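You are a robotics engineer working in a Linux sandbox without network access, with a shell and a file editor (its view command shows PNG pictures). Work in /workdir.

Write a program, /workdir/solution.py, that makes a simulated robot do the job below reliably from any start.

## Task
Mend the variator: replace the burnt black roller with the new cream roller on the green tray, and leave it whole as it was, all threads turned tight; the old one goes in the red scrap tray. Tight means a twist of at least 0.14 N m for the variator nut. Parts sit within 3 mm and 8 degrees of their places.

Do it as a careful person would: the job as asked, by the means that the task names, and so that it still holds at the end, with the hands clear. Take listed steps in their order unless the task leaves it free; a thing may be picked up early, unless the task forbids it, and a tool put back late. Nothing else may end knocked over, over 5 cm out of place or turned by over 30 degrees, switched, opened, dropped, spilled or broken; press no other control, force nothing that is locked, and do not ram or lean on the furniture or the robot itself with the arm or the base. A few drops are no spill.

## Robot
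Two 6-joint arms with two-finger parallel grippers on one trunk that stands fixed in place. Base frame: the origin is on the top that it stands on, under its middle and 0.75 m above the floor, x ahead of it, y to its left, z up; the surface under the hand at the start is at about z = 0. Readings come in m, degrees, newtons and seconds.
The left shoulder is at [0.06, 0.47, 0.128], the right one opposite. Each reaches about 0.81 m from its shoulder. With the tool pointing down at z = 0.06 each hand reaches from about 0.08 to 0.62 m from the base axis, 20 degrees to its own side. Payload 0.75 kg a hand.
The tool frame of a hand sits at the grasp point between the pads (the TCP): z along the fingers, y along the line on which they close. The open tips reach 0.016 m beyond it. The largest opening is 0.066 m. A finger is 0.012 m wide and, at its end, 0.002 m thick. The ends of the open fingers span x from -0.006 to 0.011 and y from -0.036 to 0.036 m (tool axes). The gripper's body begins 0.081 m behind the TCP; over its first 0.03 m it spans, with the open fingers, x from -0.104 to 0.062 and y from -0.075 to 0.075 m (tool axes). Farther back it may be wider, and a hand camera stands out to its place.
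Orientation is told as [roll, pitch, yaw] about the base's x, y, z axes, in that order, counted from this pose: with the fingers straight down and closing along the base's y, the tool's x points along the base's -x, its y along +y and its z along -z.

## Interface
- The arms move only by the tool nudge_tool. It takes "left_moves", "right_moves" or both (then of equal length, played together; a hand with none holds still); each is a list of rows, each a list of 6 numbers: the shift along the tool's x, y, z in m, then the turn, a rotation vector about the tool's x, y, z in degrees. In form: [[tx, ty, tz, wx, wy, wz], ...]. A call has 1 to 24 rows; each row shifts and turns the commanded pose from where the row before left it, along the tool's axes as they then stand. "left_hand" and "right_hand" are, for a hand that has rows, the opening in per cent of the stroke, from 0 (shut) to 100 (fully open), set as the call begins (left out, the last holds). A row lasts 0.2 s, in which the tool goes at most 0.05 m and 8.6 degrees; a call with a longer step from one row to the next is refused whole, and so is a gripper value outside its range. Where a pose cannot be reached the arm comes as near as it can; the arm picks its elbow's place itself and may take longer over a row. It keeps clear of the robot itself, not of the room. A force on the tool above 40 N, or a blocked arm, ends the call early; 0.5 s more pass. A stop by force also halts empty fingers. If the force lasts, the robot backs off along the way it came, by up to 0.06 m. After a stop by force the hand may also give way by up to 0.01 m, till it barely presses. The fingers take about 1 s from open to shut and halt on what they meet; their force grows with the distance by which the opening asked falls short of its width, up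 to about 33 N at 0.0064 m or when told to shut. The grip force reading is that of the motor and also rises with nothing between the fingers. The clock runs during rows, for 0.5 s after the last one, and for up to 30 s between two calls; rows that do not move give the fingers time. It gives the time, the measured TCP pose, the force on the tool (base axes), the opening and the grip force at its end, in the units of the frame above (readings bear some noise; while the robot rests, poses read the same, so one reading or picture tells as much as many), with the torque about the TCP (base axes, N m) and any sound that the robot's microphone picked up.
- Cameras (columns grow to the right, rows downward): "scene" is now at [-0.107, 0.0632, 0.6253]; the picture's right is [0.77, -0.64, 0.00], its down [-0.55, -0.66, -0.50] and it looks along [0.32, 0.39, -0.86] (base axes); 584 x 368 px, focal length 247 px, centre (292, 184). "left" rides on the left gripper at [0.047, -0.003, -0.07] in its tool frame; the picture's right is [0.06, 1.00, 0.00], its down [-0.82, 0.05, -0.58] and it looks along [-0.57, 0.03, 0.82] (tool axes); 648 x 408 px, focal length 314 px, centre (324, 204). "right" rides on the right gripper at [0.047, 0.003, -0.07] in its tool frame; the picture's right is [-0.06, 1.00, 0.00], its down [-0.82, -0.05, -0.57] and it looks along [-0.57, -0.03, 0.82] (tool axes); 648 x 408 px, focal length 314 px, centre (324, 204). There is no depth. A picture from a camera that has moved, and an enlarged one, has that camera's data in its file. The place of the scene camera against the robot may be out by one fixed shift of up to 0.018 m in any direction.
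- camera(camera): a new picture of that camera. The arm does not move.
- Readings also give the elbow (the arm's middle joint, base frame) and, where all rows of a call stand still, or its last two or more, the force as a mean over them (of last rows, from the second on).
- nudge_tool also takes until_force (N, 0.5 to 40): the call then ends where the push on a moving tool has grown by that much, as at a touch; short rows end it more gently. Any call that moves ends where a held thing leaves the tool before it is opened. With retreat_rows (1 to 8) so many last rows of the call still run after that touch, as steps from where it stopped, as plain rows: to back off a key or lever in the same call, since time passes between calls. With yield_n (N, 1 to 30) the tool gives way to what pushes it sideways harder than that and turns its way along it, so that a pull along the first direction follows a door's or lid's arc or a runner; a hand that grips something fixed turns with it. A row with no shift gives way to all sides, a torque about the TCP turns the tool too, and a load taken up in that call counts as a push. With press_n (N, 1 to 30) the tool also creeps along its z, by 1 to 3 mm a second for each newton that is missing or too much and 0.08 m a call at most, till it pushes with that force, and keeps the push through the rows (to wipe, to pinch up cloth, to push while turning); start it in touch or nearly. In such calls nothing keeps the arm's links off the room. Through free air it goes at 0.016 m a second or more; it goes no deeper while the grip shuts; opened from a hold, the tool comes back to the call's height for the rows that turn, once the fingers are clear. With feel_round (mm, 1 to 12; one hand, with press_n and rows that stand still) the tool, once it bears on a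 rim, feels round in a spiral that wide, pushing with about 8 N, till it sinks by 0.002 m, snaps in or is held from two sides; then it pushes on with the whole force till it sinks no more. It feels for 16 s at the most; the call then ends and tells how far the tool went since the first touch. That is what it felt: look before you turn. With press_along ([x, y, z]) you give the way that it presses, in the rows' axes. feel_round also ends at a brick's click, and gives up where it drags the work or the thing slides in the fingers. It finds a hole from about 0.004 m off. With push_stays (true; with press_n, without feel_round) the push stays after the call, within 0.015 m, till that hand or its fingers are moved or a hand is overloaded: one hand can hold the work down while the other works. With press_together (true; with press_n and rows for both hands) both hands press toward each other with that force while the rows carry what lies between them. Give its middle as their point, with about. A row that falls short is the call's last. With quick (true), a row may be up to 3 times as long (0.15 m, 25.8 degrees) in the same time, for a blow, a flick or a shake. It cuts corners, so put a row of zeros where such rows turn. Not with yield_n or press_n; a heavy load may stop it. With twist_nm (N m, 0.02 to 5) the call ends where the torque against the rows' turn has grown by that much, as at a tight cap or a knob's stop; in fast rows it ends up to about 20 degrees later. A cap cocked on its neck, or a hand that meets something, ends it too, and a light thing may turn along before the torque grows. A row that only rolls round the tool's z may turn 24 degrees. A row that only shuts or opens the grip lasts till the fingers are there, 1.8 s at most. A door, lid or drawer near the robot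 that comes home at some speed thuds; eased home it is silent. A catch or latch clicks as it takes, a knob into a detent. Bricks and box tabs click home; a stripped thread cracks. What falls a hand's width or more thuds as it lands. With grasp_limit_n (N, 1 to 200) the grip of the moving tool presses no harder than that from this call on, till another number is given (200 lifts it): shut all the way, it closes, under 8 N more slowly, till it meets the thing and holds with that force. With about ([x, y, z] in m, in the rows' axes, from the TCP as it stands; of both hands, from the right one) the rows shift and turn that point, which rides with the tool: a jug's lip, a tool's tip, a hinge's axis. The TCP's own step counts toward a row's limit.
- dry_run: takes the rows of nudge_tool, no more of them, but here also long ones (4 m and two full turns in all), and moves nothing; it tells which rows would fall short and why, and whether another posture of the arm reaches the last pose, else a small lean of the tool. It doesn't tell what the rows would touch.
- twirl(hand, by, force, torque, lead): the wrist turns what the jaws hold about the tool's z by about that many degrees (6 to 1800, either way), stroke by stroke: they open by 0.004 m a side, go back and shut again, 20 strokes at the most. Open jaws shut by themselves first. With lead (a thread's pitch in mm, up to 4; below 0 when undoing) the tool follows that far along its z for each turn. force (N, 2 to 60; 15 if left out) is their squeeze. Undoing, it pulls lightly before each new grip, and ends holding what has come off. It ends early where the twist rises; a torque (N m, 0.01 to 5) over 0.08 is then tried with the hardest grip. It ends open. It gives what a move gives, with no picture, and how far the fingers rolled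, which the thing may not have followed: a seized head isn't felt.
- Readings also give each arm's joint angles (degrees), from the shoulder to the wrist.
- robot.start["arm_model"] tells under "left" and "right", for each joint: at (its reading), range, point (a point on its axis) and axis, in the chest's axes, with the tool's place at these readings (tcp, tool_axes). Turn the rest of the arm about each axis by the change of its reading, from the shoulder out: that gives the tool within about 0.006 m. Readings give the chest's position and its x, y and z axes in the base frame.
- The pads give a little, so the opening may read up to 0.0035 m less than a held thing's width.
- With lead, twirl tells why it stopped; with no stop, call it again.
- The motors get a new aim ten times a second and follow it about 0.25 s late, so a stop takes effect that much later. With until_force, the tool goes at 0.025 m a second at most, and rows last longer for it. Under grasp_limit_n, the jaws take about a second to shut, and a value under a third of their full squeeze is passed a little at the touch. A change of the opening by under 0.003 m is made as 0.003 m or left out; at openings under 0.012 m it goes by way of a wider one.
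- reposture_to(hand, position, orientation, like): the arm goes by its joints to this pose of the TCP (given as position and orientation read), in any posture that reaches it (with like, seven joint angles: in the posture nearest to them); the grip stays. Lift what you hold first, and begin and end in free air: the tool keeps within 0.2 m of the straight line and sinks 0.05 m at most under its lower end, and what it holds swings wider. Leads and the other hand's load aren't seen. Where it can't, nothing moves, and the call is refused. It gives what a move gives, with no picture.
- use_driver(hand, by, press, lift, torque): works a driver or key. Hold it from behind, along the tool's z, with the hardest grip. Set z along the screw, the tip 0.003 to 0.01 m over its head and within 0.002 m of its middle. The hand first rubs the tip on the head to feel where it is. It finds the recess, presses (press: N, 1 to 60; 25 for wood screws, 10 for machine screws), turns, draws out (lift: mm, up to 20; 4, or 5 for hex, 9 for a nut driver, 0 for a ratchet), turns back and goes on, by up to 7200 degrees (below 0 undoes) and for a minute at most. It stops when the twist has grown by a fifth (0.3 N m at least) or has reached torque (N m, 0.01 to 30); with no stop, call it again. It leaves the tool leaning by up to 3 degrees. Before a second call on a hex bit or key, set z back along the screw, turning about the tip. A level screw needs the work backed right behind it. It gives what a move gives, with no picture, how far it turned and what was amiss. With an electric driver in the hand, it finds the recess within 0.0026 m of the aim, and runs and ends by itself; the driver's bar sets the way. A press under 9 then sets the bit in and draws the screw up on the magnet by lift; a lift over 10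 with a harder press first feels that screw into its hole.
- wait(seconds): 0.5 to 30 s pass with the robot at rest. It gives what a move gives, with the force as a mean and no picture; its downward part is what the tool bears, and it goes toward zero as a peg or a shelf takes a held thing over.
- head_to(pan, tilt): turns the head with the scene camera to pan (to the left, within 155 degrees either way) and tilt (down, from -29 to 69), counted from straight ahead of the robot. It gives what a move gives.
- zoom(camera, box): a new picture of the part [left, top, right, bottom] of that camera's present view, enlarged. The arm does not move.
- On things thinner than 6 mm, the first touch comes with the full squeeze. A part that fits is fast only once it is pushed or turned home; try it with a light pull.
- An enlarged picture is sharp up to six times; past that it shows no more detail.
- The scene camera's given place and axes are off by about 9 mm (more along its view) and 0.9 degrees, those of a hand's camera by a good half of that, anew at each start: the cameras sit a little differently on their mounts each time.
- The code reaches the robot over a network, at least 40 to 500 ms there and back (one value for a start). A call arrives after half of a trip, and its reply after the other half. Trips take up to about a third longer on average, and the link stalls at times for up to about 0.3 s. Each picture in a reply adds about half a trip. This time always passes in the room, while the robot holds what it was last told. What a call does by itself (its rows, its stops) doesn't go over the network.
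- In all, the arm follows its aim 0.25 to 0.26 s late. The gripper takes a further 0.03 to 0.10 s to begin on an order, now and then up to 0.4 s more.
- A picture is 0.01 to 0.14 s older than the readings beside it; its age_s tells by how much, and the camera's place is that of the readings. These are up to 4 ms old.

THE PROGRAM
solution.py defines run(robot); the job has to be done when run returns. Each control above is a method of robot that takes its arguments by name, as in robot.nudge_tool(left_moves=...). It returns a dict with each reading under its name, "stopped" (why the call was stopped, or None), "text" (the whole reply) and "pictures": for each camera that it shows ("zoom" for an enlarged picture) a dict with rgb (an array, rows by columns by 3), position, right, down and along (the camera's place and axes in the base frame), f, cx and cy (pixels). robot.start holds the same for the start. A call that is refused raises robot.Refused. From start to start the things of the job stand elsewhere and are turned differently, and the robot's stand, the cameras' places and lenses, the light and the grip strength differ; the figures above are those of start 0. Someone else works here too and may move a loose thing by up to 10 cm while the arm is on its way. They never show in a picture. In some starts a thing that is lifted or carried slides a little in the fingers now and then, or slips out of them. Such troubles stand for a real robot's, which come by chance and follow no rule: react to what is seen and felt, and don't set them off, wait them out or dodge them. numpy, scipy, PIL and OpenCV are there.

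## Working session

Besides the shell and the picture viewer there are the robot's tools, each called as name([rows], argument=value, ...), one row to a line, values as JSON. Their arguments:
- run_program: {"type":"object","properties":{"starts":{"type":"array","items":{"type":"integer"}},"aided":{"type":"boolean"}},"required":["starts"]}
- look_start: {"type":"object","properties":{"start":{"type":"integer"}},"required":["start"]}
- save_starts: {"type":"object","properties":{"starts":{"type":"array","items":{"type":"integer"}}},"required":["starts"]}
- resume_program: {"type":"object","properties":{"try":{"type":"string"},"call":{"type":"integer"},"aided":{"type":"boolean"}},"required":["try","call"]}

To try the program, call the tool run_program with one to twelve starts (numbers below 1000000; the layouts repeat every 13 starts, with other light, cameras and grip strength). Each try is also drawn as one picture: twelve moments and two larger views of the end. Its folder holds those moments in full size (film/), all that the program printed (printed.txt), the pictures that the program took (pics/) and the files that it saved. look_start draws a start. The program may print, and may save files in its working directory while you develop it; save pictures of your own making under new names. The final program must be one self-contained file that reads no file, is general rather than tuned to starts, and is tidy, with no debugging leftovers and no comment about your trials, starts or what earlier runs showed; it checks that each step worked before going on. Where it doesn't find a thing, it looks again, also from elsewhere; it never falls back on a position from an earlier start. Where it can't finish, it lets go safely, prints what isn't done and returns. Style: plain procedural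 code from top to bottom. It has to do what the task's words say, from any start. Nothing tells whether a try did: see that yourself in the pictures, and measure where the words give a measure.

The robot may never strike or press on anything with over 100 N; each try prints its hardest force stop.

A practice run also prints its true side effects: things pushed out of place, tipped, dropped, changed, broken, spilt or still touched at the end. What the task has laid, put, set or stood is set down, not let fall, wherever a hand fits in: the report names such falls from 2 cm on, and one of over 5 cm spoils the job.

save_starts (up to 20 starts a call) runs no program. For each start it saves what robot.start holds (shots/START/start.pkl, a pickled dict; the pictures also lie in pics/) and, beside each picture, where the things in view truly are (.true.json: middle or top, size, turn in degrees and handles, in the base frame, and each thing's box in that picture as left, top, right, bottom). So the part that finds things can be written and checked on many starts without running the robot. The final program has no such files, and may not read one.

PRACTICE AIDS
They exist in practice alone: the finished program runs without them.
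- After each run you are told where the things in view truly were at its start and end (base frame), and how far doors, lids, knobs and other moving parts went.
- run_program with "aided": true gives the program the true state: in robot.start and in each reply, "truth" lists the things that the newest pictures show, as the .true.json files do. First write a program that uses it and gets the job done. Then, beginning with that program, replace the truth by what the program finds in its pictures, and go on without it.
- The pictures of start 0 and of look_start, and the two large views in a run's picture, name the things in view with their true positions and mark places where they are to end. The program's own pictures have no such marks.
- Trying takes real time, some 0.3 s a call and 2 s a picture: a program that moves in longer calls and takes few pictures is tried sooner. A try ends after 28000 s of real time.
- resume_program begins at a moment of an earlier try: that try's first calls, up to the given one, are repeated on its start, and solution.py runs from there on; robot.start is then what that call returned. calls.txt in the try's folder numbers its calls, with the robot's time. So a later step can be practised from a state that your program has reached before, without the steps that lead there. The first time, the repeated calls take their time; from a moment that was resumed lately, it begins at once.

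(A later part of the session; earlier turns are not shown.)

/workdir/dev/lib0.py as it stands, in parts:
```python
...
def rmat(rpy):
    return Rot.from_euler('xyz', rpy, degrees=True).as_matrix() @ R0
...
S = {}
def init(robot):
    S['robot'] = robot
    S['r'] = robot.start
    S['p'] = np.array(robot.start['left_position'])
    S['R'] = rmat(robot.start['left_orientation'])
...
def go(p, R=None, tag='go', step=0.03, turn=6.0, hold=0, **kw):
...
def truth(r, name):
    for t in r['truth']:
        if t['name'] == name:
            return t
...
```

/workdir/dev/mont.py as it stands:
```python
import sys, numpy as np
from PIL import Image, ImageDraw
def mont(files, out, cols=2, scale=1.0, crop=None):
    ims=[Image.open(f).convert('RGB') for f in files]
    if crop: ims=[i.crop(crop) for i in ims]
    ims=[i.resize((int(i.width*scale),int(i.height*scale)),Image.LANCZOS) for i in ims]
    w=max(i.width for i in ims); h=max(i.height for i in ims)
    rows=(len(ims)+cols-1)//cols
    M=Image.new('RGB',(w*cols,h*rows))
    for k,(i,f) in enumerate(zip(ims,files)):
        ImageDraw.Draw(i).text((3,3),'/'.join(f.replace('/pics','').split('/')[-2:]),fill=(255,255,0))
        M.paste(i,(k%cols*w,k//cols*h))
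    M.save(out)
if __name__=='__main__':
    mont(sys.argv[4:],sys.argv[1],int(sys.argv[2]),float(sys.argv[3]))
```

View /workdir/pics/m.png

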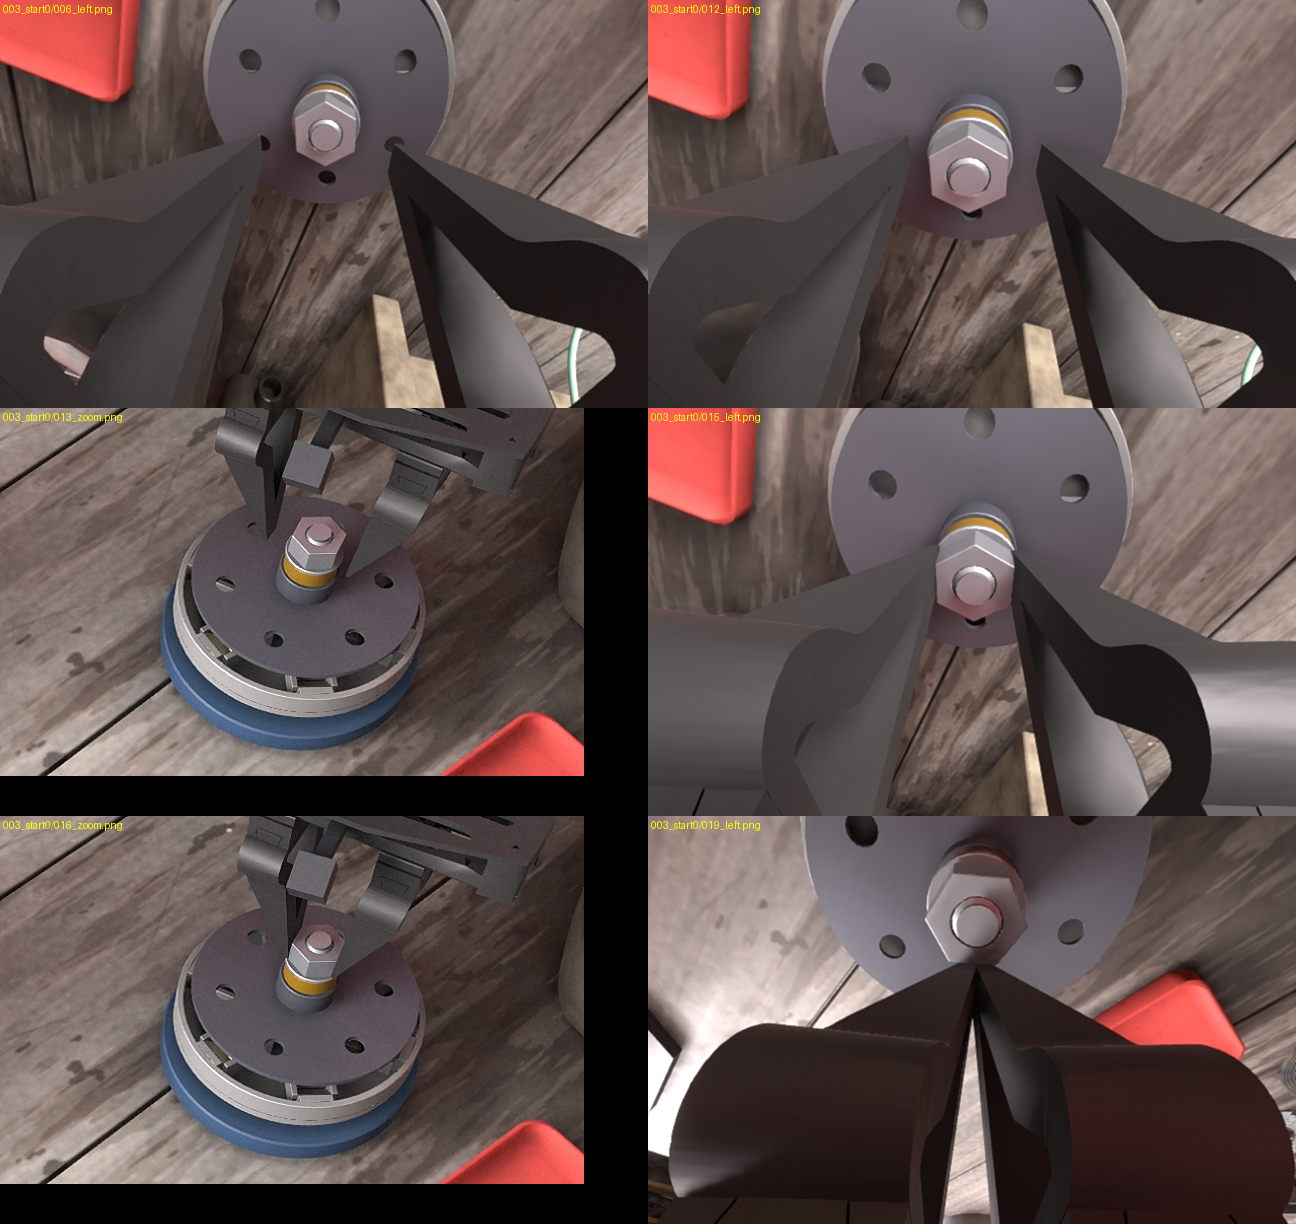

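```bash
cd /workdir; cat > dev/e3.py <<'EOF'
import pickle
LOG = []
def snap(robot, tag, box=None):
    r = robot.camera(camera='left') if box is None else robot.zoom(camera='left', box=box)
    pic = r['pictures']['left' if box is None else 'zoom']
    LOG.append(dict(tag=tag, pic=pic, r={k: v for k, v in S['r'].items() if k not in ('pictures',)}, r2={k: v for k, v in r.items() if k not in ('pictures',)}, cmd=(S['p'].copy(), S['R'].copy())))
    return pic
def run(robot):
    init(robot)
    c = np.array(truth(robot.start, 'variator nut')['centre'])
    x, y = c[0], c[1]
    base = np.degrees(np.arctan2(y - 0.47, x - 0.06))
    go([x, y, 0.2], rmat([0, 0, base]))
    snap(robot, 'high')
    for yaw, op in ((0, 100), (60, 70), (120, 40), (60, 100), (0, 20), (-60, 100), (-120, 60), (-60, 5), (0, 100)):
        go([x, y, 0.13], rmat([0, 0, base + yaw]), left_hand=op, hold=3)
        snap(robot, f'yaw{yaw}')
    snap(robot, 'z2', [162, 0, 486, 204])
    go([x, y, 0.115], rmat([0, 0, base]), hold=2)
    snap(robot, 'low')
    go([x, y, 0.2], rmat([0, 0, base]), hold=2)
    snap(robot, 'high2')
    pickle.dump(dict(log=LOG, truth=robot.start['truth'], model=robot.start['arm_model']), open('log.pkl', 'wb'))
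EOF
cat dev/lib0.py dev/e3.py > solution.py
```

```text
(no output)
```

run_program(starts=[0,1,2,3,4,8], aided=true)

```text
start 0: the program ran to its end; ended at 43 s after 25 calls; force stops 0; side effects: none; picture: runs/004_start0/film.png
truly, at the start (base frame, m): variator pulley on its stand middle [0.315, 0.287, 0.045], turned -69.0 degrees; cream roller middle [0.209, 0.096, 0.014], turned -172.0 degrees; ramp plate middle [0.315, 0.287, 0.057], turned -69.0 degrees; spacer collar middle [0.315, 0.287, 0.069], turned -69.0 degrees; variator nut middle [0.315, 0.287, 0.08], turned -69.0 degrees; scrap top [0.326, 0.139, 0.004], turned -93.0 degrees; clutch pressure plate middle [0.49, -0.328, 0.017], turned -80.0 degrees; cardboard scrap middle [0.53, -0.541, 0.001], turned -90.0 degrees; blue flat screwdriver middle [0.545, -0.361, 0.009], turned 93.0 degrees; worn brake shoe middle [0.475, -0.31, 0.013], turned 38.0 degrees; emery stick middle [0.394, -0.27, 0.003], turned 8.0 degrees; gear lever middle [0.629, -0.365, 0.026], turned -88.0 degrees; primary gear middle [0.666, -0.446, 0.059], turned -12.0 degrees; starter motor middle [0.661, -0.363, 0.036], turned -117.0 degrees; clutch plate middle [0.618, -0.29, 0.039], turned -72.0 degrees; float bowl middle [0.425, -0.187, 0.018], turned -120.0 degrees
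truly, at the end (base frame, m): variator pulley on its stand middle [0.315, 0.287, 0.045], turned -69.0 degrees; cream roller middle [0.209, 0.096, 0.014], turned -172.0 degrees; ramp plate middle [0.315, 0.287, 0.057], turned -69.0 degrees; spacer collar middle [0.315, 0.287, 0.069], turned -69.0 degrees; variator nut middle [0.315, 0.287, 0.08], turned -69.0 degrees; scrap top [0.326, 0.139, 0.004], turned -93.0 degrees; red scrap tray middle [0.326, 0.139, 0.009], turned -93.0 degrees; clutch pressure plate middle [0.49, -0.328, 0.017], turned -80.0 degrees; cardboard scrap middle [0.53, -0.541, 0.001], turned -90.0 degrees; steel brake shoe middle [0.517, 0.22, 0.051], turned 45.0 degrees; blue flat screwdriver middle [0.545, -0.361, 0.009], turned 93.0 degrees; worn brake shoe middle [0.475, -0.31, 0.013], turned 38.0 degrees; emery stick middle [0.394, -0.27, 0.003], turned 8.0 degrees; green tray middle [0.209, 0.096, 0.006], turned -85.0 degrees; ignition coil middle [0.524, 0.168, 0.037], turned -128.0 degrees; gear lever middle [0.629, -0.365, 0.026], turned -88.0 degrees
go t=1.9 cmd [0.315 0.287 0.2  ] [  0.    0.  -35.7] pos [0.3143, 0.2873, 0.203] [0.1, -0.1, -35.4] F [0.5, 0.0, 1.4] T [0.04, 0.03, 0.04] w 0.0659 0.0 stop None []
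go t=4.4 cmd [0.315 0.287 0.13 ] [  0.    0.  -35.7] pos [0.3152, 0.2862, 0.1339] [0.1, -0.1, -35.6] F [-0.3, 0.0, 1.8] T [0.1, 0.06, -0.02] w 0.0659 0.0 stop None []
go t=8.5 cmd [0.315 0.287 0.13 ] [ 0.   0.  24.3] pos [0.3151, 0.2864, 0.1321] [0.1, -0.1, 23.7] F [-0.4, -0.4, 0.6] T [0.02, 0.03, -0.03] w 0.046 0.0 stop None []
go t=12.6 cmd [0.315 0.287 0.13 ] [ 0.   0.  84.3] pos [0.3155, 0.2863, 0.1311] [-0.2, 0.0, 83.8] F [-0.3, 0.3, 0.2] T [-0.03, -0.04, -0.04] w 0.026 0.2 stop None []
go t=16.8 cmd [0.315 0.287 0.13 ] [ 0.   0.  24.3] pos [0.3158, 0.2868, 0.1304] [0.0, -0.1, 24.5] F [1.4, -1.9, 0.1] T [0.1, 0.03, 0.0] w 0.0659 0.2 stop None []
go t=20.9 cmd [0.315 0.287 0.13 ] [  0.    0.  -35.7] pos [0.3155, 0.2868, 0.1302] [0.0, 0.0, -35.4] F [0.8, -0.7, -0.5] T [0.04, 0.07, -0.03] w 0.0135 0.1 stop None []
go t=25.0 cmd [0.315 0.287 0.13 ] [  0.    0.  -95.7] pos [0.3156, 0.2875, 0.13] [0.0, 0.2, -95.6] F [-2.1, 0.0, 0.2] T [-0.07, -0.07, -0.01] w 0.0659 0.1 stop None []
go t=29.1 cmd [0.315 0.287 0.13 ] [   0.     0.  -155.7] pos [0.3152, 0.2877, 0.13] [-0.3, 0.0, -155.4] F [-0.8, -0.1, -0.2] T [0.02, 0.0, 0.02] w 0.0401 0.1 stop None []
go t=33.3 cmd [0.315 0.287 0.13 ] [  0.    0.  -95.7] pos [0.3157, 0.2873, 0.13] [0.0, 0.1, -95.8] F [0.5, -1.0, 0.4] T [0.04, 0.04, 0.02] w 0.004 0.0 stop None []
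go t=37.5 cmd [0.315 0.287 0.13 ] [  0.    0.  -35.7] pos [0.3152, 0.2878, 0.13] [0.1, 0.3, -36.0] F [0.1, 0.2, -0.3] T [0.02, 0.0, -0.03] w 0.0655 0.1 stop None []
go t=39.9 cmd [0.315 0.287 0.115] [  0.    0.  -35.7] pos [0.3163, 0.287, 0.1189] [0.1, -0.3, -36.0] F [-0.1, -0.2, 1.5] T [0.06, 0.06, -0.02] w 0.0655 0.0 stop None []
go t=42.3 cmd [0.315 0.287 0.2  ] [  0.    0.  -35.7] pos [0.3147, 0.2877, 0.1943] [0.1, 1.0, -35.8] F [0.1, -0.5, -2.6] T [-0.06, -0.07, -0.01] w 0.0655 0.1 stop None []

start 1: the program ran to its end; ended at 34 s after 25 calls; force stops 0; side effects: none; picture: runs/004_start1/film.png
truly, at the start (base frame, m): variator pulley on its stand middle [0.305, 0.31, 0.045], turned -86.0 degrees; cream roller middle [0.207, 0.102, 0.014], turned 156.0 degrees; ramp plate middle [0.305, 0.31, 0.057], turned -86.0 degrees; variator nut middle [0.305, 0.31, 0.08], turned -86.0 degrees; scrap top [0.359, 0.154, 0.004], turned -173.0 degrees; clutch pressure plate middle [0.49, -0.328, 0.017], turned -80.0 degrees; cardboard scrap middle [0.53, -0.541, 0.001], turned -90.0 degrees; blue flat screwdriver middle [0.545, -0.361, 0.009], turned 93.0 degrees; worn brake shoe middle [0.475, -0.31, 0.013], turned 38.0 degrees; emery stick middle [0.394, -0.27, 0.003], turned 8.0 degrees; gear lever middle [0.629, -0.365, 0.026], turned -88.0 degrees; primary gear middle [0.666, -0.446, 0.059], turned -12.0 degrees; starter motor middle [0.661, -0.363, 0.036], turned -117.0 degrees; clutch plate middle [0.618, -0.29, 0.039], turned -72.0 degrees; float bowl middle [0.425, -0.187, 0.018], turned -120.0 degrees; finned cylinder middle [0.688, -0.445, 0.022], turned 105.0 degrees
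truly, at the end (base frame, m): variator pulley on its stand middle [0.305, 0.31, 0.045], turned -86.0 degrees; cream roller middle [0.207, 0.102, 0.014], turned 156.0 degrees; ramp plate middle [0.305, 0.31, 0.057], turned -86.0 degrees; spacer collar middle [0.305, 0.31, 0.069], turned -86.0 degrees; variator nut middle [0.305, 0.31, 0.08], turned -86.0 degrees; scrap top [0.359, 0.154, 0.004], turned -173.0 degrees; clutch pressure plate middle [0.49, -0.328, 0.017], turned -80.0 degrees; red scrap tray middle [0.359, 0.154, 0.009], turned -173.0 degrees; cardboard scrap middle [0.53, -0.541, 0.001], turned -90.0 degrees; blue flat screwdriver middle [0.545, -0.361, 0.009], turned 93.0 degrees; worn brake shoe middle [0.475, -0.31, 0.013], turned 38.0 degrees; steel brake shoe middle [0.517, 0.22, 0.051], turned 45.0 degrees; emery stick middle [0.394, -0.27, 0.003], turned 8.0 degrees; green tray middle [0.207, 0.102, 0.006], turned -116.0 degrees; gear lever middle [0.629, -0.365, 0.026], turned -88.0 degrees; ignition coil middle [0.524, 0.168, 0.037], turned -128.0 degrees
go t=1.8 cmd [0.305 0.31  0.2  ] [  0.    0.  -33.1] pos [0.3079, 0.3124, 0.2041] [0.2, -0.5, -32.8] F [0.7, -0.5, 2.4] T [0.08, 0.1, 0.01] w 0.066 0.1 stop None []
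go t=3.7 cmd [0.305 0.31  0.13 ] [  0.    0.  -33.1] pos [0.3067, 0.311, 0.1339] [0.2, -0.5, -33.2] F [0.1, 0.7, 2.4] T [0.08, 0.11, -0.01] w 0.066 0.1 stop None []
go t=7.2 cmd [0.305 0.31  0.13 ] [ 0.   0.  26.9] pos [0.3061, 0.3103, 0.1311] [-0.2, -0.3, 26.5] F [0.1, -0.5, 0.4] T [0.07, 0.04, -0.01] w 0.046 0.0 stop None []
go t=10.5 cmd [0.305 0.31  0.13 ] [ 0.   0.  86.9] pos [0.3053, 0.3099, 0.1309] [-0.3, -0.1, 86.7] F [0.1, -0.2, 0.6] T [0.04, 0.09, -0.03] w 0.026 0.1 stop None []
go t=13.8 cmd [0.305 0.31  0.13 ] [ 0.   0.  26.9] pos [0.3059, 0.3106, 0.1305] [-0.1, -0.3, 26.9] F [0.4, 0.6, -0.3] T [0.05, -0.02, 0.02] w 0.066 0.2 stop None []
go t=17.3 cmd [0.305 0.31  0.13 ] [  0.    0.  -33.1] pos [0.3058, 0.3105, 0.1304] [0.1, -0.3, -32.9] F [-0.5, -1.2, 0.4] T [0.05, 0.0, -0.02] w 0.0132 0.0 stop None []
go t=20.8 cmd [0.305 0.31  0.13 ] [  0.    0.  -93.1] pos [0.3056, 0.3105, 0.1303] [0.2, 0.0, -92.8] F [0.7, -0.4, 0.3] T [-0.03, -0.02, 0.0] w 0.0658 0.1 stop None []
go t=24.2 cmd [0.305 0.31  0.13 ] [   0.     0.  -153.1] pos [0.3056, 0.3104, 0.1304] [0.1, 0.1, -153.1] F [-1.7, 0.2, 0.3] T [-0.01, -0.03, -0.01] w 0.0398 0.1 stop None []
go t=27.7 cmd [0.305 0.31  0.13 ] [  0.    0.  -93.1] pos [0.3057, 0.3104, 0.1303] [0.2, 0.0, -93.2] F [-1.1, 0.6, 0.2] T [0.02, 0.06, 0.0] w 0.0035 0.0 stop None []
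go t=31.2 cmd [0.305 0.31  0.13 ] [  0.    0.  -33.1] pos [0.3058, 0.3104, 0.1303] [0.1, -0.2, -33.5] F [-0.6, 0.7, 0.0] T [-0.05, -0.08, 0.03] w 0.066 0.1 stop None []
go t=32.6 cmd [0.305 0.31  0.115] [  0.    0.  -33.1] pos [0.3077, 0.3095, 0.1181] [0.1, -0.5, -33.3] F [-0.2, -0.2, 1.9] T [0.06, 0.11, 0.01] w 0.066 0.0 stop None []
go t=34.3 cmd [0.305 0.31  0.2  ] [  0.    0.  -33.1] pos [0.3054, 0.3114, 0.1937] [0.1, 0.8, -33.2] F [0.8, -1.2, -2.5] T [-0.1, -0.12, -0.03] w 0.066 0.0 stop None []

start 2: the program ran to its end; ended at 35 s after 25 calls; force stops 0; side effects: none; picture: runs/004_start2/film.png
truly, at the start (base frame, m): variator pulley on its stand middle [0.29, 0.28, 0.045], turned -89.0 degrees; cream roller middle [0.208, 0.126, 0.014], turned -155.0 degrees; ramp plate middle [0.29, 0.28, 0.057], turned -89.0 degrees; variator nut middle [0.29, 0.28, 0.08], turned -89.0 degrees; scrap top [0.351, 0.14, 0.004], turned 97.0 degrees; clutch pressure plate middle [0.49, -0.328, 0.017], turned -80.0 degrees; cardboard scrap middle [0.53, -0.541, 0.001], turned -90.0 degrees; blue flat screwdriver middle [0.545, -0.361, 0.009], turned 93.0 degrees; green wire middle [0.461, 0.581, 0.078]; worn brake shoe middle [0.475, -0.31, 0.013], turned 38.0 degrees; emery stick middle [0.394, -0.27, 0.003], turned 8.0 degrees; gear lever middle [0.629, -0.365, 0.026], turned -88.0 degrees; primary gear middle [0.666, -0.446, 0.059], turned -12.0 degrees; starter motor middle [0.661, -0.363, 0.036], turned -117.0 degrees; clutch plate middle [0.618, -0.29, 0.039], turned -72.0 degrees; float bowl middle [0.425, -0.187, 0.018], turned -120.0 degrees
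truly, at the end (base frame, m): variator pulley on its stand middle [0.29, 0.28, 0.045], turned -89.0 degrees; cream roller middle [0.208, 0.126, 0.014], turned -155.0 degrees; ramp plate middle [0.29, 0.28, 0.057], turned -89.0 degrees; spacer collar middle [0.29, 0.28, 0.069], turned -89.0 degrees; variator nut middle [0.29, 0.28, 0.08], turned -89.0 degrees; scrap top [0.351, 0.14, 0.004], turned 97.0 degrees; red scrap tray middle [0.351, 0.14, 0.009], turned 97.0 degrees; clutch pressure plate middle [0.49, -0.328, 0.017], turned -80.0 degrees; cardboard scrap middle [0.53, -0.541, 0.001], turned -90.0 degrees; blue flat screwdriver middle [0.545, -0.361, 0.009], turned 93.0 degrees; green tray middle [0.208, 0.126, 0.006], turned -67.0 degrees; worn brake shoe middle [0.475, -0.31, 0.013], turned 38.0 degrees; steel brake shoe middle [0.517, 0.22, 0.051], turned 45.0 degrees; emery stick middle [0.394, -0.27, 0.003], turned 8.0 degrees; gear lever middle [0.629, -0.365, 0.026], turned -88.0 degrees; ignition coil middle [0.524, 0.168, 0.037], turned -128.0 degrees
go t=2.0 cmd [0.29 0.28 0.2 ] [  0.    0.  -39.6] pos [0.2923, 0.2811, 0.2027] [0.4, -0.3, -39.3] F [0.3, -0.3, 1.5] T [0.1, 0.06, 0.01] w 0.066 0.1 stop None []
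go t=3.9 cmd [0.29 0.28 0.13] [  0.    0.  -39.6] pos [0.291, 0.2808, 0.132] [0.4, -0.4, -39.6] F [1.3, 0.7, 1.9] T [0.06, 0.08, -0.02] w 0.066 0.1 stop None []
go t=7.3 cmd [0.29 0.28 0.13] [ 0.   0.  20.4] pos [0.2905, 0.2811, 0.1295] [0.4, -0.2, 19.9] F [-0.6, 0.1, -1.0] T [0.01, -0.01, -0.03] w 0.0461 0.2 stop None []
go t=10.6 cmd [0.29 0.28 0.13] [ 0.   0.  80.4] pos [0.2908, 0.2812, 0.1295] [-0.1, -0.4, 80.0] F [0.6, -0.1, 0.3] T [0.07, 0.03, -0.03] w 0.026 0.0 stop None []
go t=13.9 cmd [0.29 0.28 0.13] [ 0.   0.  20.4] pos [0.2907, 0.2818, 0.1294] [0.4, -0.3, 20.5] F [-0.8, 1.1, -0.3] T [-0.03, -0.11, -0.01] w 0.066 0.0 stop None []
go t=17.2 cmd [0.29 0.28 0.13] [  0.    0.  -39.6] pos [0.2902, 0.2821, 0.1292] [0.5, 0.4, -39.5] F [-0.7, 0.0, 0.2] T [0.07, -0.01, -0.01] w 0.0131 0.1 stop None []
go t=20.8 cmd [0.29 0.28 0.13] [  0.    0.  -99.6] pos [0.2905, 0.282, 0.1293] [-0.1, 0.6, -99.2] F [-0.3, -0.1, -1.0] T [-0.03, -0.11, -0.03] w 0.066 0.0 stop None []
go t=24.3 cmd [0.29 0.28 0.13] [   0.     0.  -159.6] pos [0.2909, 0.2809, 0.1291] [-0.3, 0.3, -159.5] F [-0.1, -0.4, 1.1] T [0.08, 0.03, 0.04] w 0.0399 0.0 stop None []
go t=27.9 cmd [0.29 0.28 0.13] [  0.    0.  -99.6] pos [0.2908, 0.2821, 0.1293] [0.0, 0.7, -99.9] F [-0.3, -1.0, -0.4] T [0.06, 0.02, 0.0] w 0.0037 0.0 stop None []
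go t=31.4 cmd [0.29 0.28 0.13] [  0.    0.  -39.6] pos [0.2903, 0.281, 0.1294] [0.5, 0.3, -39.4] F [0.1, 0.1, -0.1] T [0.03, -0.02, -0.03] w 0.0656 0.0 stop None []
go t=32.9 cmd [0.29  0.28  0.115] [  0.    0.  -39.6] pos [0.2908, 0.2811, 0.1182] [0.5, -0.3, -39.6] F [1.3, -0.6, 2.5] T [0.06, 0.07, -0.04] w 0.0656 0.0 stop None []
go t=34.6 cmd [0.29 0.28 0.2 ] [  0.    0.  -39.6] pos [0.2893, 0.2822, 0.191] [0.5, 1.2, -39.6] F [1.0, 0.2, -1.8] T [-0.02, -0.09, -0.01] w 0.0656 0.1 stop None []

start 3: the program ran to its end; ended at 42 s after 25 calls; force stops 0; side effects: none; picture: runs/004_start3/film.png
truly, at the start (base frame, m): variator pulley on its stand middle [0.159, 0.274, 0.045], turned -101.0 degrees; cream roller middle [0.204, 0.113, 0.014], turned -159.0 degrees; ramp plate middle [0.159, 0.274, 0.057], turned -101.0 degrees; variator nut middle [0.159, 0.274, 0.08], turned -101.0 degrees; scrap top [0.337, 0.14, 0.004], turned -101.0 degrees; clutch pressure plate middle [0.49, -0.328, 0.017], turned -80.0 degrees; cardboard scrap middle [0.53, -0.541, 0.001], turned -90.0 degrees; blue flat screwdriver middle [0.545, -0.361, 0.009], turned 93.0 degrees; worn brake shoe middle [0.475, -0.31, 0.013], turned 38.0 degrees; emery stick middle [0.394, -0.27, 0.003], turned 8.0 degrees; gear lever middle [0.629, -0.365, 0.026], turned -88.0 degrees; primary gear middle [0.666, -0.446, 0.059], turned -12.0 degrees; starter motor middle [0.661, -0.363, 0.036], turned -117.0 degrees; clutch plate middle [0.618, -0.29, 0.039], turned -72.0 degrees; float bowl middle [0.425, -0.187, 0.018], turned -120.0 degrees; finned cylinder middle [0.688, -0.445, 0.022], turned 105.0 degrees
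truly, at the end (base frame, m): variator pulley on its stand middle [0.159, 0.274, 0.045], turned -101.0 degrees; cream roller middle [0.204, 0.113, 0.014], turned -159.0 degrees; ramp plate middle [0.159, 0.274, 0.057], turned -101.0 degrees; spacer collar middle [0.159, 0.274, 0.069], turned -101.0 degrees; variator nut middle [0.159, 0.274, 0.08], turned -101.0 degrees; scrap top [0.337, 0.14, 0.004], turned -101.0 degrees; clutch pressure plate middle [0.49, -0.328, 0.017], turned -80.0 degrees; green tray middle [0.204, 0.113, 0.006], turned -71.0 degrees; cardboard scrap middle [0.53, -0.541, 0.001], turned -90.0 degrees; blue flat screwdriver middle [0.545, -0.361, 0.009], turned 93.0 degrees; worn brake shoe middle [0.475, -0.31, 0.013], turned 38.0 degrees; emery stick middle [0.394, -0.27, 0.003], turned 8.0 degrees; red scrap tray middle [0.337, 0.14, 0.009], turned -101.0 degrees; gear lever middle [0.629, -0.365, 0.026], turned -88.0 degrees; primary gear middle [0.666, -0.446, 0.059], turned -12.0 degrees; starter motor middle [0.661, -0.363, 0.036], turned -117.0 degrees
go t=2.9 cmd [0.159 0.274 0.2  ] [  0.    0.  -63.2] pos [0.1609, 0.2718, 0.2007] [0.2, 0.4, -62.7] F [1.3, -1.7, 1.2] T [0.08, 0.06, -0.02] w 0.0659 0.1 stop None []
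go t=5.4 cmd [0.159 0.274 0.13 ] [  0.    0.  -63.2] pos [0.1613, 0.2737, 0.1324] [0.2, -0.3, -63.2] F [-0.8, 0.0, 1.0] T [0.09, 0.06, 0.0] w 0.0659 0.0 stop None []
go t=9.3 cmd [0.159 0.274 0.13 ] [ 0.   0.  -3.2] pos [0.1607, 0.2734, 0.1307] [0.0, -0.3, -3.4] F [0.3, -0.6, -0.3] T [-0.03, 0.01, 0.03] w 0.046 0.1 stop None []
go t=13.4 cmd [0.159 0.274 0.13 ] [ 0.   0.  56.8] pos [0.1599, 0.2735, 0.1306] [-0.1, -0.2, 56.6] F [0.3, 0.6, 0.2] T [-0.1, -0.02, -0.02] w 0.026 0.1 stop None []
go t=17.5 cmd [0.159 0.274 0.13 ] [ 0.   0.  -3.2] pos [0.1602, 0.2736, 0.1305] [0.2, -0.2, -3.0] F [0.3, 1.3, 1.2] T [0.04, 0.0, 0.01] w 0.0659 0.1 stop None []
go t=21.3 cmd [0.159 0.274 0.13 ] [  0.    0.  -63.2] pos [0.1601, 0.2738, 0.1302] [0.2, 0.1, -62.9] F [0.5, -0.4, 0.1] T [0.03, -0.01, 0.04] w 0.0135 0.1 stop None []
go t=25.3 cmd [0.159 0.274 0.13 ] [   0.     0.  -123.2] pos [0.1603, 0.2731, 0.1299] [0.2, 0.1, -122.9] F [0.5, -1.0, 0.8] T [0.03, 0.02, 0.0] w 0.0659 0.0 stop None []
go t=29.2 cmd [0.159 0.274 0.13 ] [  0.    0.  176.8] pos [0.1601, 0.2735, 0.1297] [-0.1, 0.1, 177.1] F [-0.3, 0.3, -0.7] T [-0.1, -0.02, 0.0] w 0.0401 0.1 stop None []
go t=33.1 cmd [0.159 0.274 0.13 ] [   0.     0.  -123.2] pos [0.1601, 0.2736, 0.1297] [0.1, 0.2, -123.5] F [0.5, -1.5, 0.3] T [0.09, 0.07, -0.01] w 0.004 0.0 stop None []
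go t=37.1 cmd [0.159 0.274 0.13 ] [  0.    0.  -63.2] pos [0.1601, 0.274, 0.1295] [0.3, 0.1, -63.5] F [-0.5, 0.2, 0.3] T [-0.08, -0.04, 0.0] w 0.0655 0.0 stop None []
go t=39.4 cmd [0.159 0.274 0.115] [  0.    0.  -63.2] pos [0.1609, 0.2728, 0.1189] [0.3, -0.2, -63.5] F [-0.5, -0.4, 1.8] T [0.11, 0.04, 0.01] w 0.0655 0.0 stop None []
go t=41.7 cmd [0.159 0.274 0.2  ] [  0.    0.  -63.2] pos [0.1582, 0.2748, 0.1959] [0.3, 1.1, -63.3] F [0.5, 0.0, -2.6] T [-0.07, -0.06, 0.0] w 0.0655 0.1 stop None []

start 4: the program ran to its end; ended at 34 s after 25 calls; force stops 0; side effects: none; picture: runs/004_start4/film.png
truly, at the start (base frame, m): variator pulley on its stand middle [0.253, 0.335, 0.045], turned -36.0 degrees; cream roller middle [0.213, 0.112, 0.014], turned 148.0 degrees; ramp plate middle [0.253, 0.335, 0.057], turned -36.0 degrees; variator nut middle [0.253, 0.335, 0.08], turned -36.0 degrees; scrap top [0.352, 0.177, 0.004], turned -77.0 degrees; clutch pressure plate middle [0.49, -0.328, 0.017], turned -80.0 degrees; cardboard scrap middle [0.53, -0.541, 0.001], turned -90.0 degrees; blue flat screwdriver middle [0.545, -0.361, 0.009], turned 93.0 degrees; worn brake shoe middle [0.475, -0.31, 0.013], turned 38.0 degrees; emery stick middle [0.394, -0.27, 0.003], turned 8.0 degrees; gear lever middle [0.629, -0.365, 0.026], turned -88.0 degrees; primary gear middle [0.666, -0.446, 0.059], turned -12.0 degrees; starter motor middle [0.661, -0.363, 0.036], turned -117.0 degrees; clutch plate middle [0.618, -0.29, 0.039], turned -72.0 degrees; float bowl middle [0.425, -0.187, 0.018], turned -120.0 degrees; finned cylinder middle [0.688, -0.445, 0.022], turned 105.0 degrees
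truly, at the end (base frame, m): variator pulley on its stand middle [0.253, 0.335, 0.045], turned -36.0 degrees; cream roller middle [0.213, 0.112, 0.014], turned 148.0 degrees; ramp plate middle [0.253, 0.335, 0.057], turned -36.0 degrees; spacer collar middle [0.253, 0.335, 0.069], turned -36.0 degrees; variator nut middle [0.253, 0.335, 0.08], turned -36.0 degrees; scrap top [0.352, 0.177, 0.004], turned -77.0 degrees; clutch pressure plate middle [0.49, -0.328, 0.017], turned -80.0 degrees; cardboard scrap middle [0.53, -0.541, 0.001], turned -90.0 degrees; blue flat screwdriver middle [0.545, -0.361, 0.009], turned 93.0 degrees; worn brake shoe middle [0.475, -0.31, 0.013], turned 38.0 degrees; red scrap tray middle [0.352, 0.177, 0.009], turned -77.0 degrees; emery stick middle [0.394, -0.27, 0.003], turned 8.0 degrees; green tray middle [0.213, 0.112, 0.006], turned -124.0 degrees; gear lever middle [0.629, -0.365, 0.026], turned -88.0 degrees; primary gear middle [0.666, -0.446, 0.059], turned -12.0 degrees; steel brake shoe middle [0.517, 0.22, 0.051], turned 45.0 degrees
go t=1.8 cmd [0.253 0.335 0.2  ] [  0.   0. -35.] pos [0.2546, 0.3347, 0.2009] [0.0, 0.5, -35.1] F [1.6, -0.7, 1.0] T [0.09, 0.07, 0.0] w 0.066 0.1 stop None []
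go t=3.6 cmd [0.253 0.335 0.13 ] [  0.   0. -35.] pos [0.2532, 0.3354, 0.1327] [0.0, -0.3, -35.1] F [-0.8, 0.4, 1.6] T [0.1, 0.08, -0.01] w 0.066 0.1 stop None []
go t=7.1 cmd [0.253 0.335 0.13 ] [ 0.  0. 25.] pos [0.2537, 0.335, 0.1314] [-0.3, -0.1, 24.9] F [1.1, -0.6, 1.3] T [0.06, 0.08, -0.01] w 0.046 0.0 stop None []
go t=10.3 cmd [0.253 0.335 0.13 ] [ 0.  0. 85.] pos [0.2533, 0.3347, 0.1311] [-0.2, 0.2, 84.7] F [0.0, 0.4, 0.8] T [0.05, 0.14, 0.01] w 0.026 0.0 stop None []
go t=13.6 cmd [0.253 0.335 0.13 ] [ 0.  0. 25.] pos [0.2529, 0.3347, 0.1306] [-0.3, -0.1, 25.2] F [1.6, -0.2, 1.0] T [0.05, 0.08, 0.01] w 0.066 0.1 stop None []
go t=17.0 cmd [0.253 0.335 0.13 ] [  0.   0. -35.] pos [0.253, 0.3348, 0.1305] [-0.1, -0.3, -35.1] F [0.7, -0.1, 0.1] T [-0.02, 0.02, 0.02] w 0.0136 0.0 stop None []
go t=20.5 cmd [0.253 0.335 0.13 ] [  0.   0. -95.] pos [0.2528, 0.3348, 0.1304] [0.2, -0.3, -94.7] F [-0.3, -0.3, 0.3] T [0.04, 0.04, 0.04] w 0.066 0.1 stop None []
go t=23.7 cmd [0.253 0.335 0.13 ] [   0.    0. -155.] pos [0.2528, 0.3349, 0.1304] [0.3, 0.0, -154.6] F [0.6, -1.4, 0.8] T [0.01, -0.01, 0.01] w 0.04 0.0 stop None []
go t=27.0 cmd [0.253 0.335 0.13 ] [  0.   0. -95.] pos [0.2525, 0.3348, 0.1304] [0.2, -0.2, -95.3] F [-1.2, 1.3, -0.6] T [-0.02, -0.14, -0.02] w 0.004 0.1 stop None []
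go t=30.4 cmd [0.253 0.335 0.13 ] [  0.   0. -35.] pos [0.2527, 0.3349, 0.1305] [0.0, -0.2, -35.1] F [-0.5, 0.2, -0.5] T [-0.01, 0.04, -0.01] w 0.0655 0.1 stop None []
go t=31.8 cmd [0.253 0.335 0.115] [  0.   0. -35.] pos [0.2546, 0.3336, 0.1181] [0.0, -0.7, -34.9] F [0.2, -0.2, 2.7] T [0.07, 0.09, 0.01] w 0.0655 0.0 stop None []
go t=33.5 cmd [0.253 0.335 0.2  ] [  0.   0. -35.] pos [0.2526, 0.3357, 0.1951] [0.0, 0.5, -34.8] F [0.1, -0.5, -2.3] T [-0.08, -0.11, 0.02] w 0.0655 0.0 stop None []

start 8: the program ran to its end; ended at 43 s after 25 calls; force stops 0; side effects: none; picture: runs/004_start8/film.png
truly, at the start (base frame, m): variator pulley on its stand middle [0.138, 0.31, 0.045], turned -72.0 degrees; cream roller middle [0.19, 0.104, 0.014], turned 167.0 degrees; ramp plate middle [0.138, 0.31, 0.057], turned -72.0 degrees; variator nut middle [0.138, 0.31, 0.08], turned -72.0 degrees; scrap top [0.334, 0.153, 0.004], turned -82.0 degrees; clutch pressure plate middle [0.49, -0.328, 0.017], turned -80.0 degrees; green wire middle [0.461, 0.581, 0.078]; cardboard scrap middle [0.53, -0.541, 0.001], turned -90.0 degrees; blue flat screwdriver middle [0.545, -0.361, 0.009], turned 93.0 degrees; worn brake shoe middle [0.475, -0.31, 0.013], turned 38.0 degrees; emery stick middle [0.394, -0.27, 0.003], turned 8.0 degrees; gear lever middle [0.629, -0.365, 0.026], turned -88.0 degrees; primary gear middle [0.666, -0.446, 0.059], turned -12.0 degrees; starter motor middle [0.661, -0.363, 0.036], turned -117.0 degrees; clutch plate middle [0.618, -0.29, 0.039], turned -72.0 degrees; float bowl middle [0.425, -0.187, 0.018], turned -120.0 degrees
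truly, at the end (base frame, m): variator pulley on its stand middle [0.138, 0.31, 0.045], turned -72.0 degrees; cream roller middle [0.19, 0.104, 0.014], turned 167.0 degrees; ramp plate middle [0.138, 0.31, 0.057], turned -72.0 degrees; spacer collar middle [0.138, 0.31, 0.069], turned -72.0 degrees; variator nut middle [0.138, 0.31, 0.08], turned -72.0 degrees; scrap top [0.334, 0.153, 0.004], turned -82.0 degrees; clutch pressure plate middle [0.49, -0.328, 0.017], turned -80.0 degrees; cardboard scrap middle [0.53, -0.541, 0.001], turned -90.0 degrees; blue flat screwdriver middle [0.545, -0.361, 0.009], turned 93.0 degrees; worn brake shoe middle [0.475, -0.31, 0.013], turned 38.0 degrees; green tray middle [0.19, 0.104, 0.006], turned -105.0 degrees; emery stick middle [0.394, -0.27, 0.003], turned 8.0 degrees; gear lever middle [0.629, -0.365, 0.026], turned -88.0 degrees; primary gear middle [0.666, -0.446, 0.059], turned -12.0 degrees; red scrap tray middle [0.334, 0.153, 0.009], turned -82.0 degrees; starter motor middle [0.661, -0.363, 0.036], turned -117.0 degrees
go t=2.9 cmd [0.138 0.31  0.2  ] [  0.   0. -64.] pos [0.1403, 0.3101, 0.2024] [0.6, -0.2, -64.2] F [0.3, -0.5, 2.0] T [0.07, 0.03, 0.01] w 0.066 0.1 stop None []
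go t=5.3 cmd [0.138 0.31  0.13 ] [  0.   0. -64.] pos [0.1402, 0.3101, 0.1322] [0.6, -0.2, -64.3] F [0.1, 0.3, 1.5] T [0.08, 0.07, 0.0] w 0.066 0.3 stop None []
go t=9.3 cmd [0.138 0.31  0.13 ] [ 0.  0. -4.] pos [0.1397, 0.3106, 0.1305] [0.4, -0.6, -4.2] F [1.2, -0.9, 0.9] T [0.04, 0.08, -0.01] w 0.046 0.1 stop None []
go t=13.5 cmd [0.138 0.31  0.13 ] [ 0.  0. 56.] pos [0.1396, 0.3109, 0.13] [-0.2, -0.6, 55.6] F [0.8, -1.0, 0.2] T [-0.04, 0.01, 0.0] w 0.026 0.0 stop None []
go t=17.6 cmd [0.138 0.31  0.13 ] [ 0.  0. -4.] pos [0.1388, 0.3109, 0.1295] [0.4, -0.5, -3.9] F [0.5, -0.2, 1.6] T [-0.02, 0.05, 0.04] w 0.066 0.1 stop None []
go t=21.7 cmd [0.138 0.31  0.13 ] [  0.   0. -64.] pos [0.1396, 0.3115, 0.1293] [0.7, 0.2, -63.8] F [0.0, 0.5, 0.7] T [-0.04, 0.04, 0.04] w 0.0127 0.0 stop None []
go t=25.8 cmd [0.138 0.31  0.13 ] [   0.    0. -124.] pos [0.1397, 0.3117, 0.1293] [0.2, 0.8, -123.7] F [0.0, -0.3, -1.2] T [-0.09, 0.04, 0.02] w 0.066 0.1 stop None []
go t=29.7 cmd [0.138 0.31  0.13 ] [  0.   0. 176.] pos [0.1394, 0.3117, 0.1292] [-0.6, 0.6, 176.2] F [0.3, -1.3, 0.4] T [-0.02, 0.02, 0.06] w 0.04 0.1 stop None []
go t=33.5 cmd [0.138 0.31  0.13 ] [   0.    0. -124.] pos [0.1393, 0.3119, 0.129] [0.0, 0.7, -124.2] F [-0.5, 0.1, 0.9] T [0.07, -0.02, -0.03] w 0.004 0.0 stop None []
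go t=37.6 cmd [0.138 0.31  0.13 ] [  0.   0. -64.] pos [0.1389, 0.312, 0.129] [0.5, 0.4, -64.1] F [-0.4, 0.8, 0.8] T [-0.02, 0.04, -0.02] w 0.0658 0.0 stop None []
go t=39.9 cmd [0.138 0.31  0.115] [  0.   0. -64.] pos [0.14, 0.311, 0.1155] [0.5, 0.0, -64.0] F [0.1, -1.0, 1.6] T [0.08, 0.08, 0.01] w 0.0658 0.0 stop None []
go t=42.1 cmd [0.138 0.31  0.2  ] [  0.   0. -64.] pos [0.1381, 0.3112, 0.1951] [0.6, 0.8, -64.1] F [-0.1, -0.2, -2.5] T [-0.06, -0.04, -0.01] w 0.0658 0.0 stop None []
```

```bash
cd /workdir; P=runs/004_start2/pics; ls runs/004_start2; python3 dev/mont.py pics/m.png 3 0.85 $(ls $P/*.png | tail -n +4| head -12)
```

```text
calls.txt
film
film.png
log.pkl
pics
printed.txt
solution.py
```

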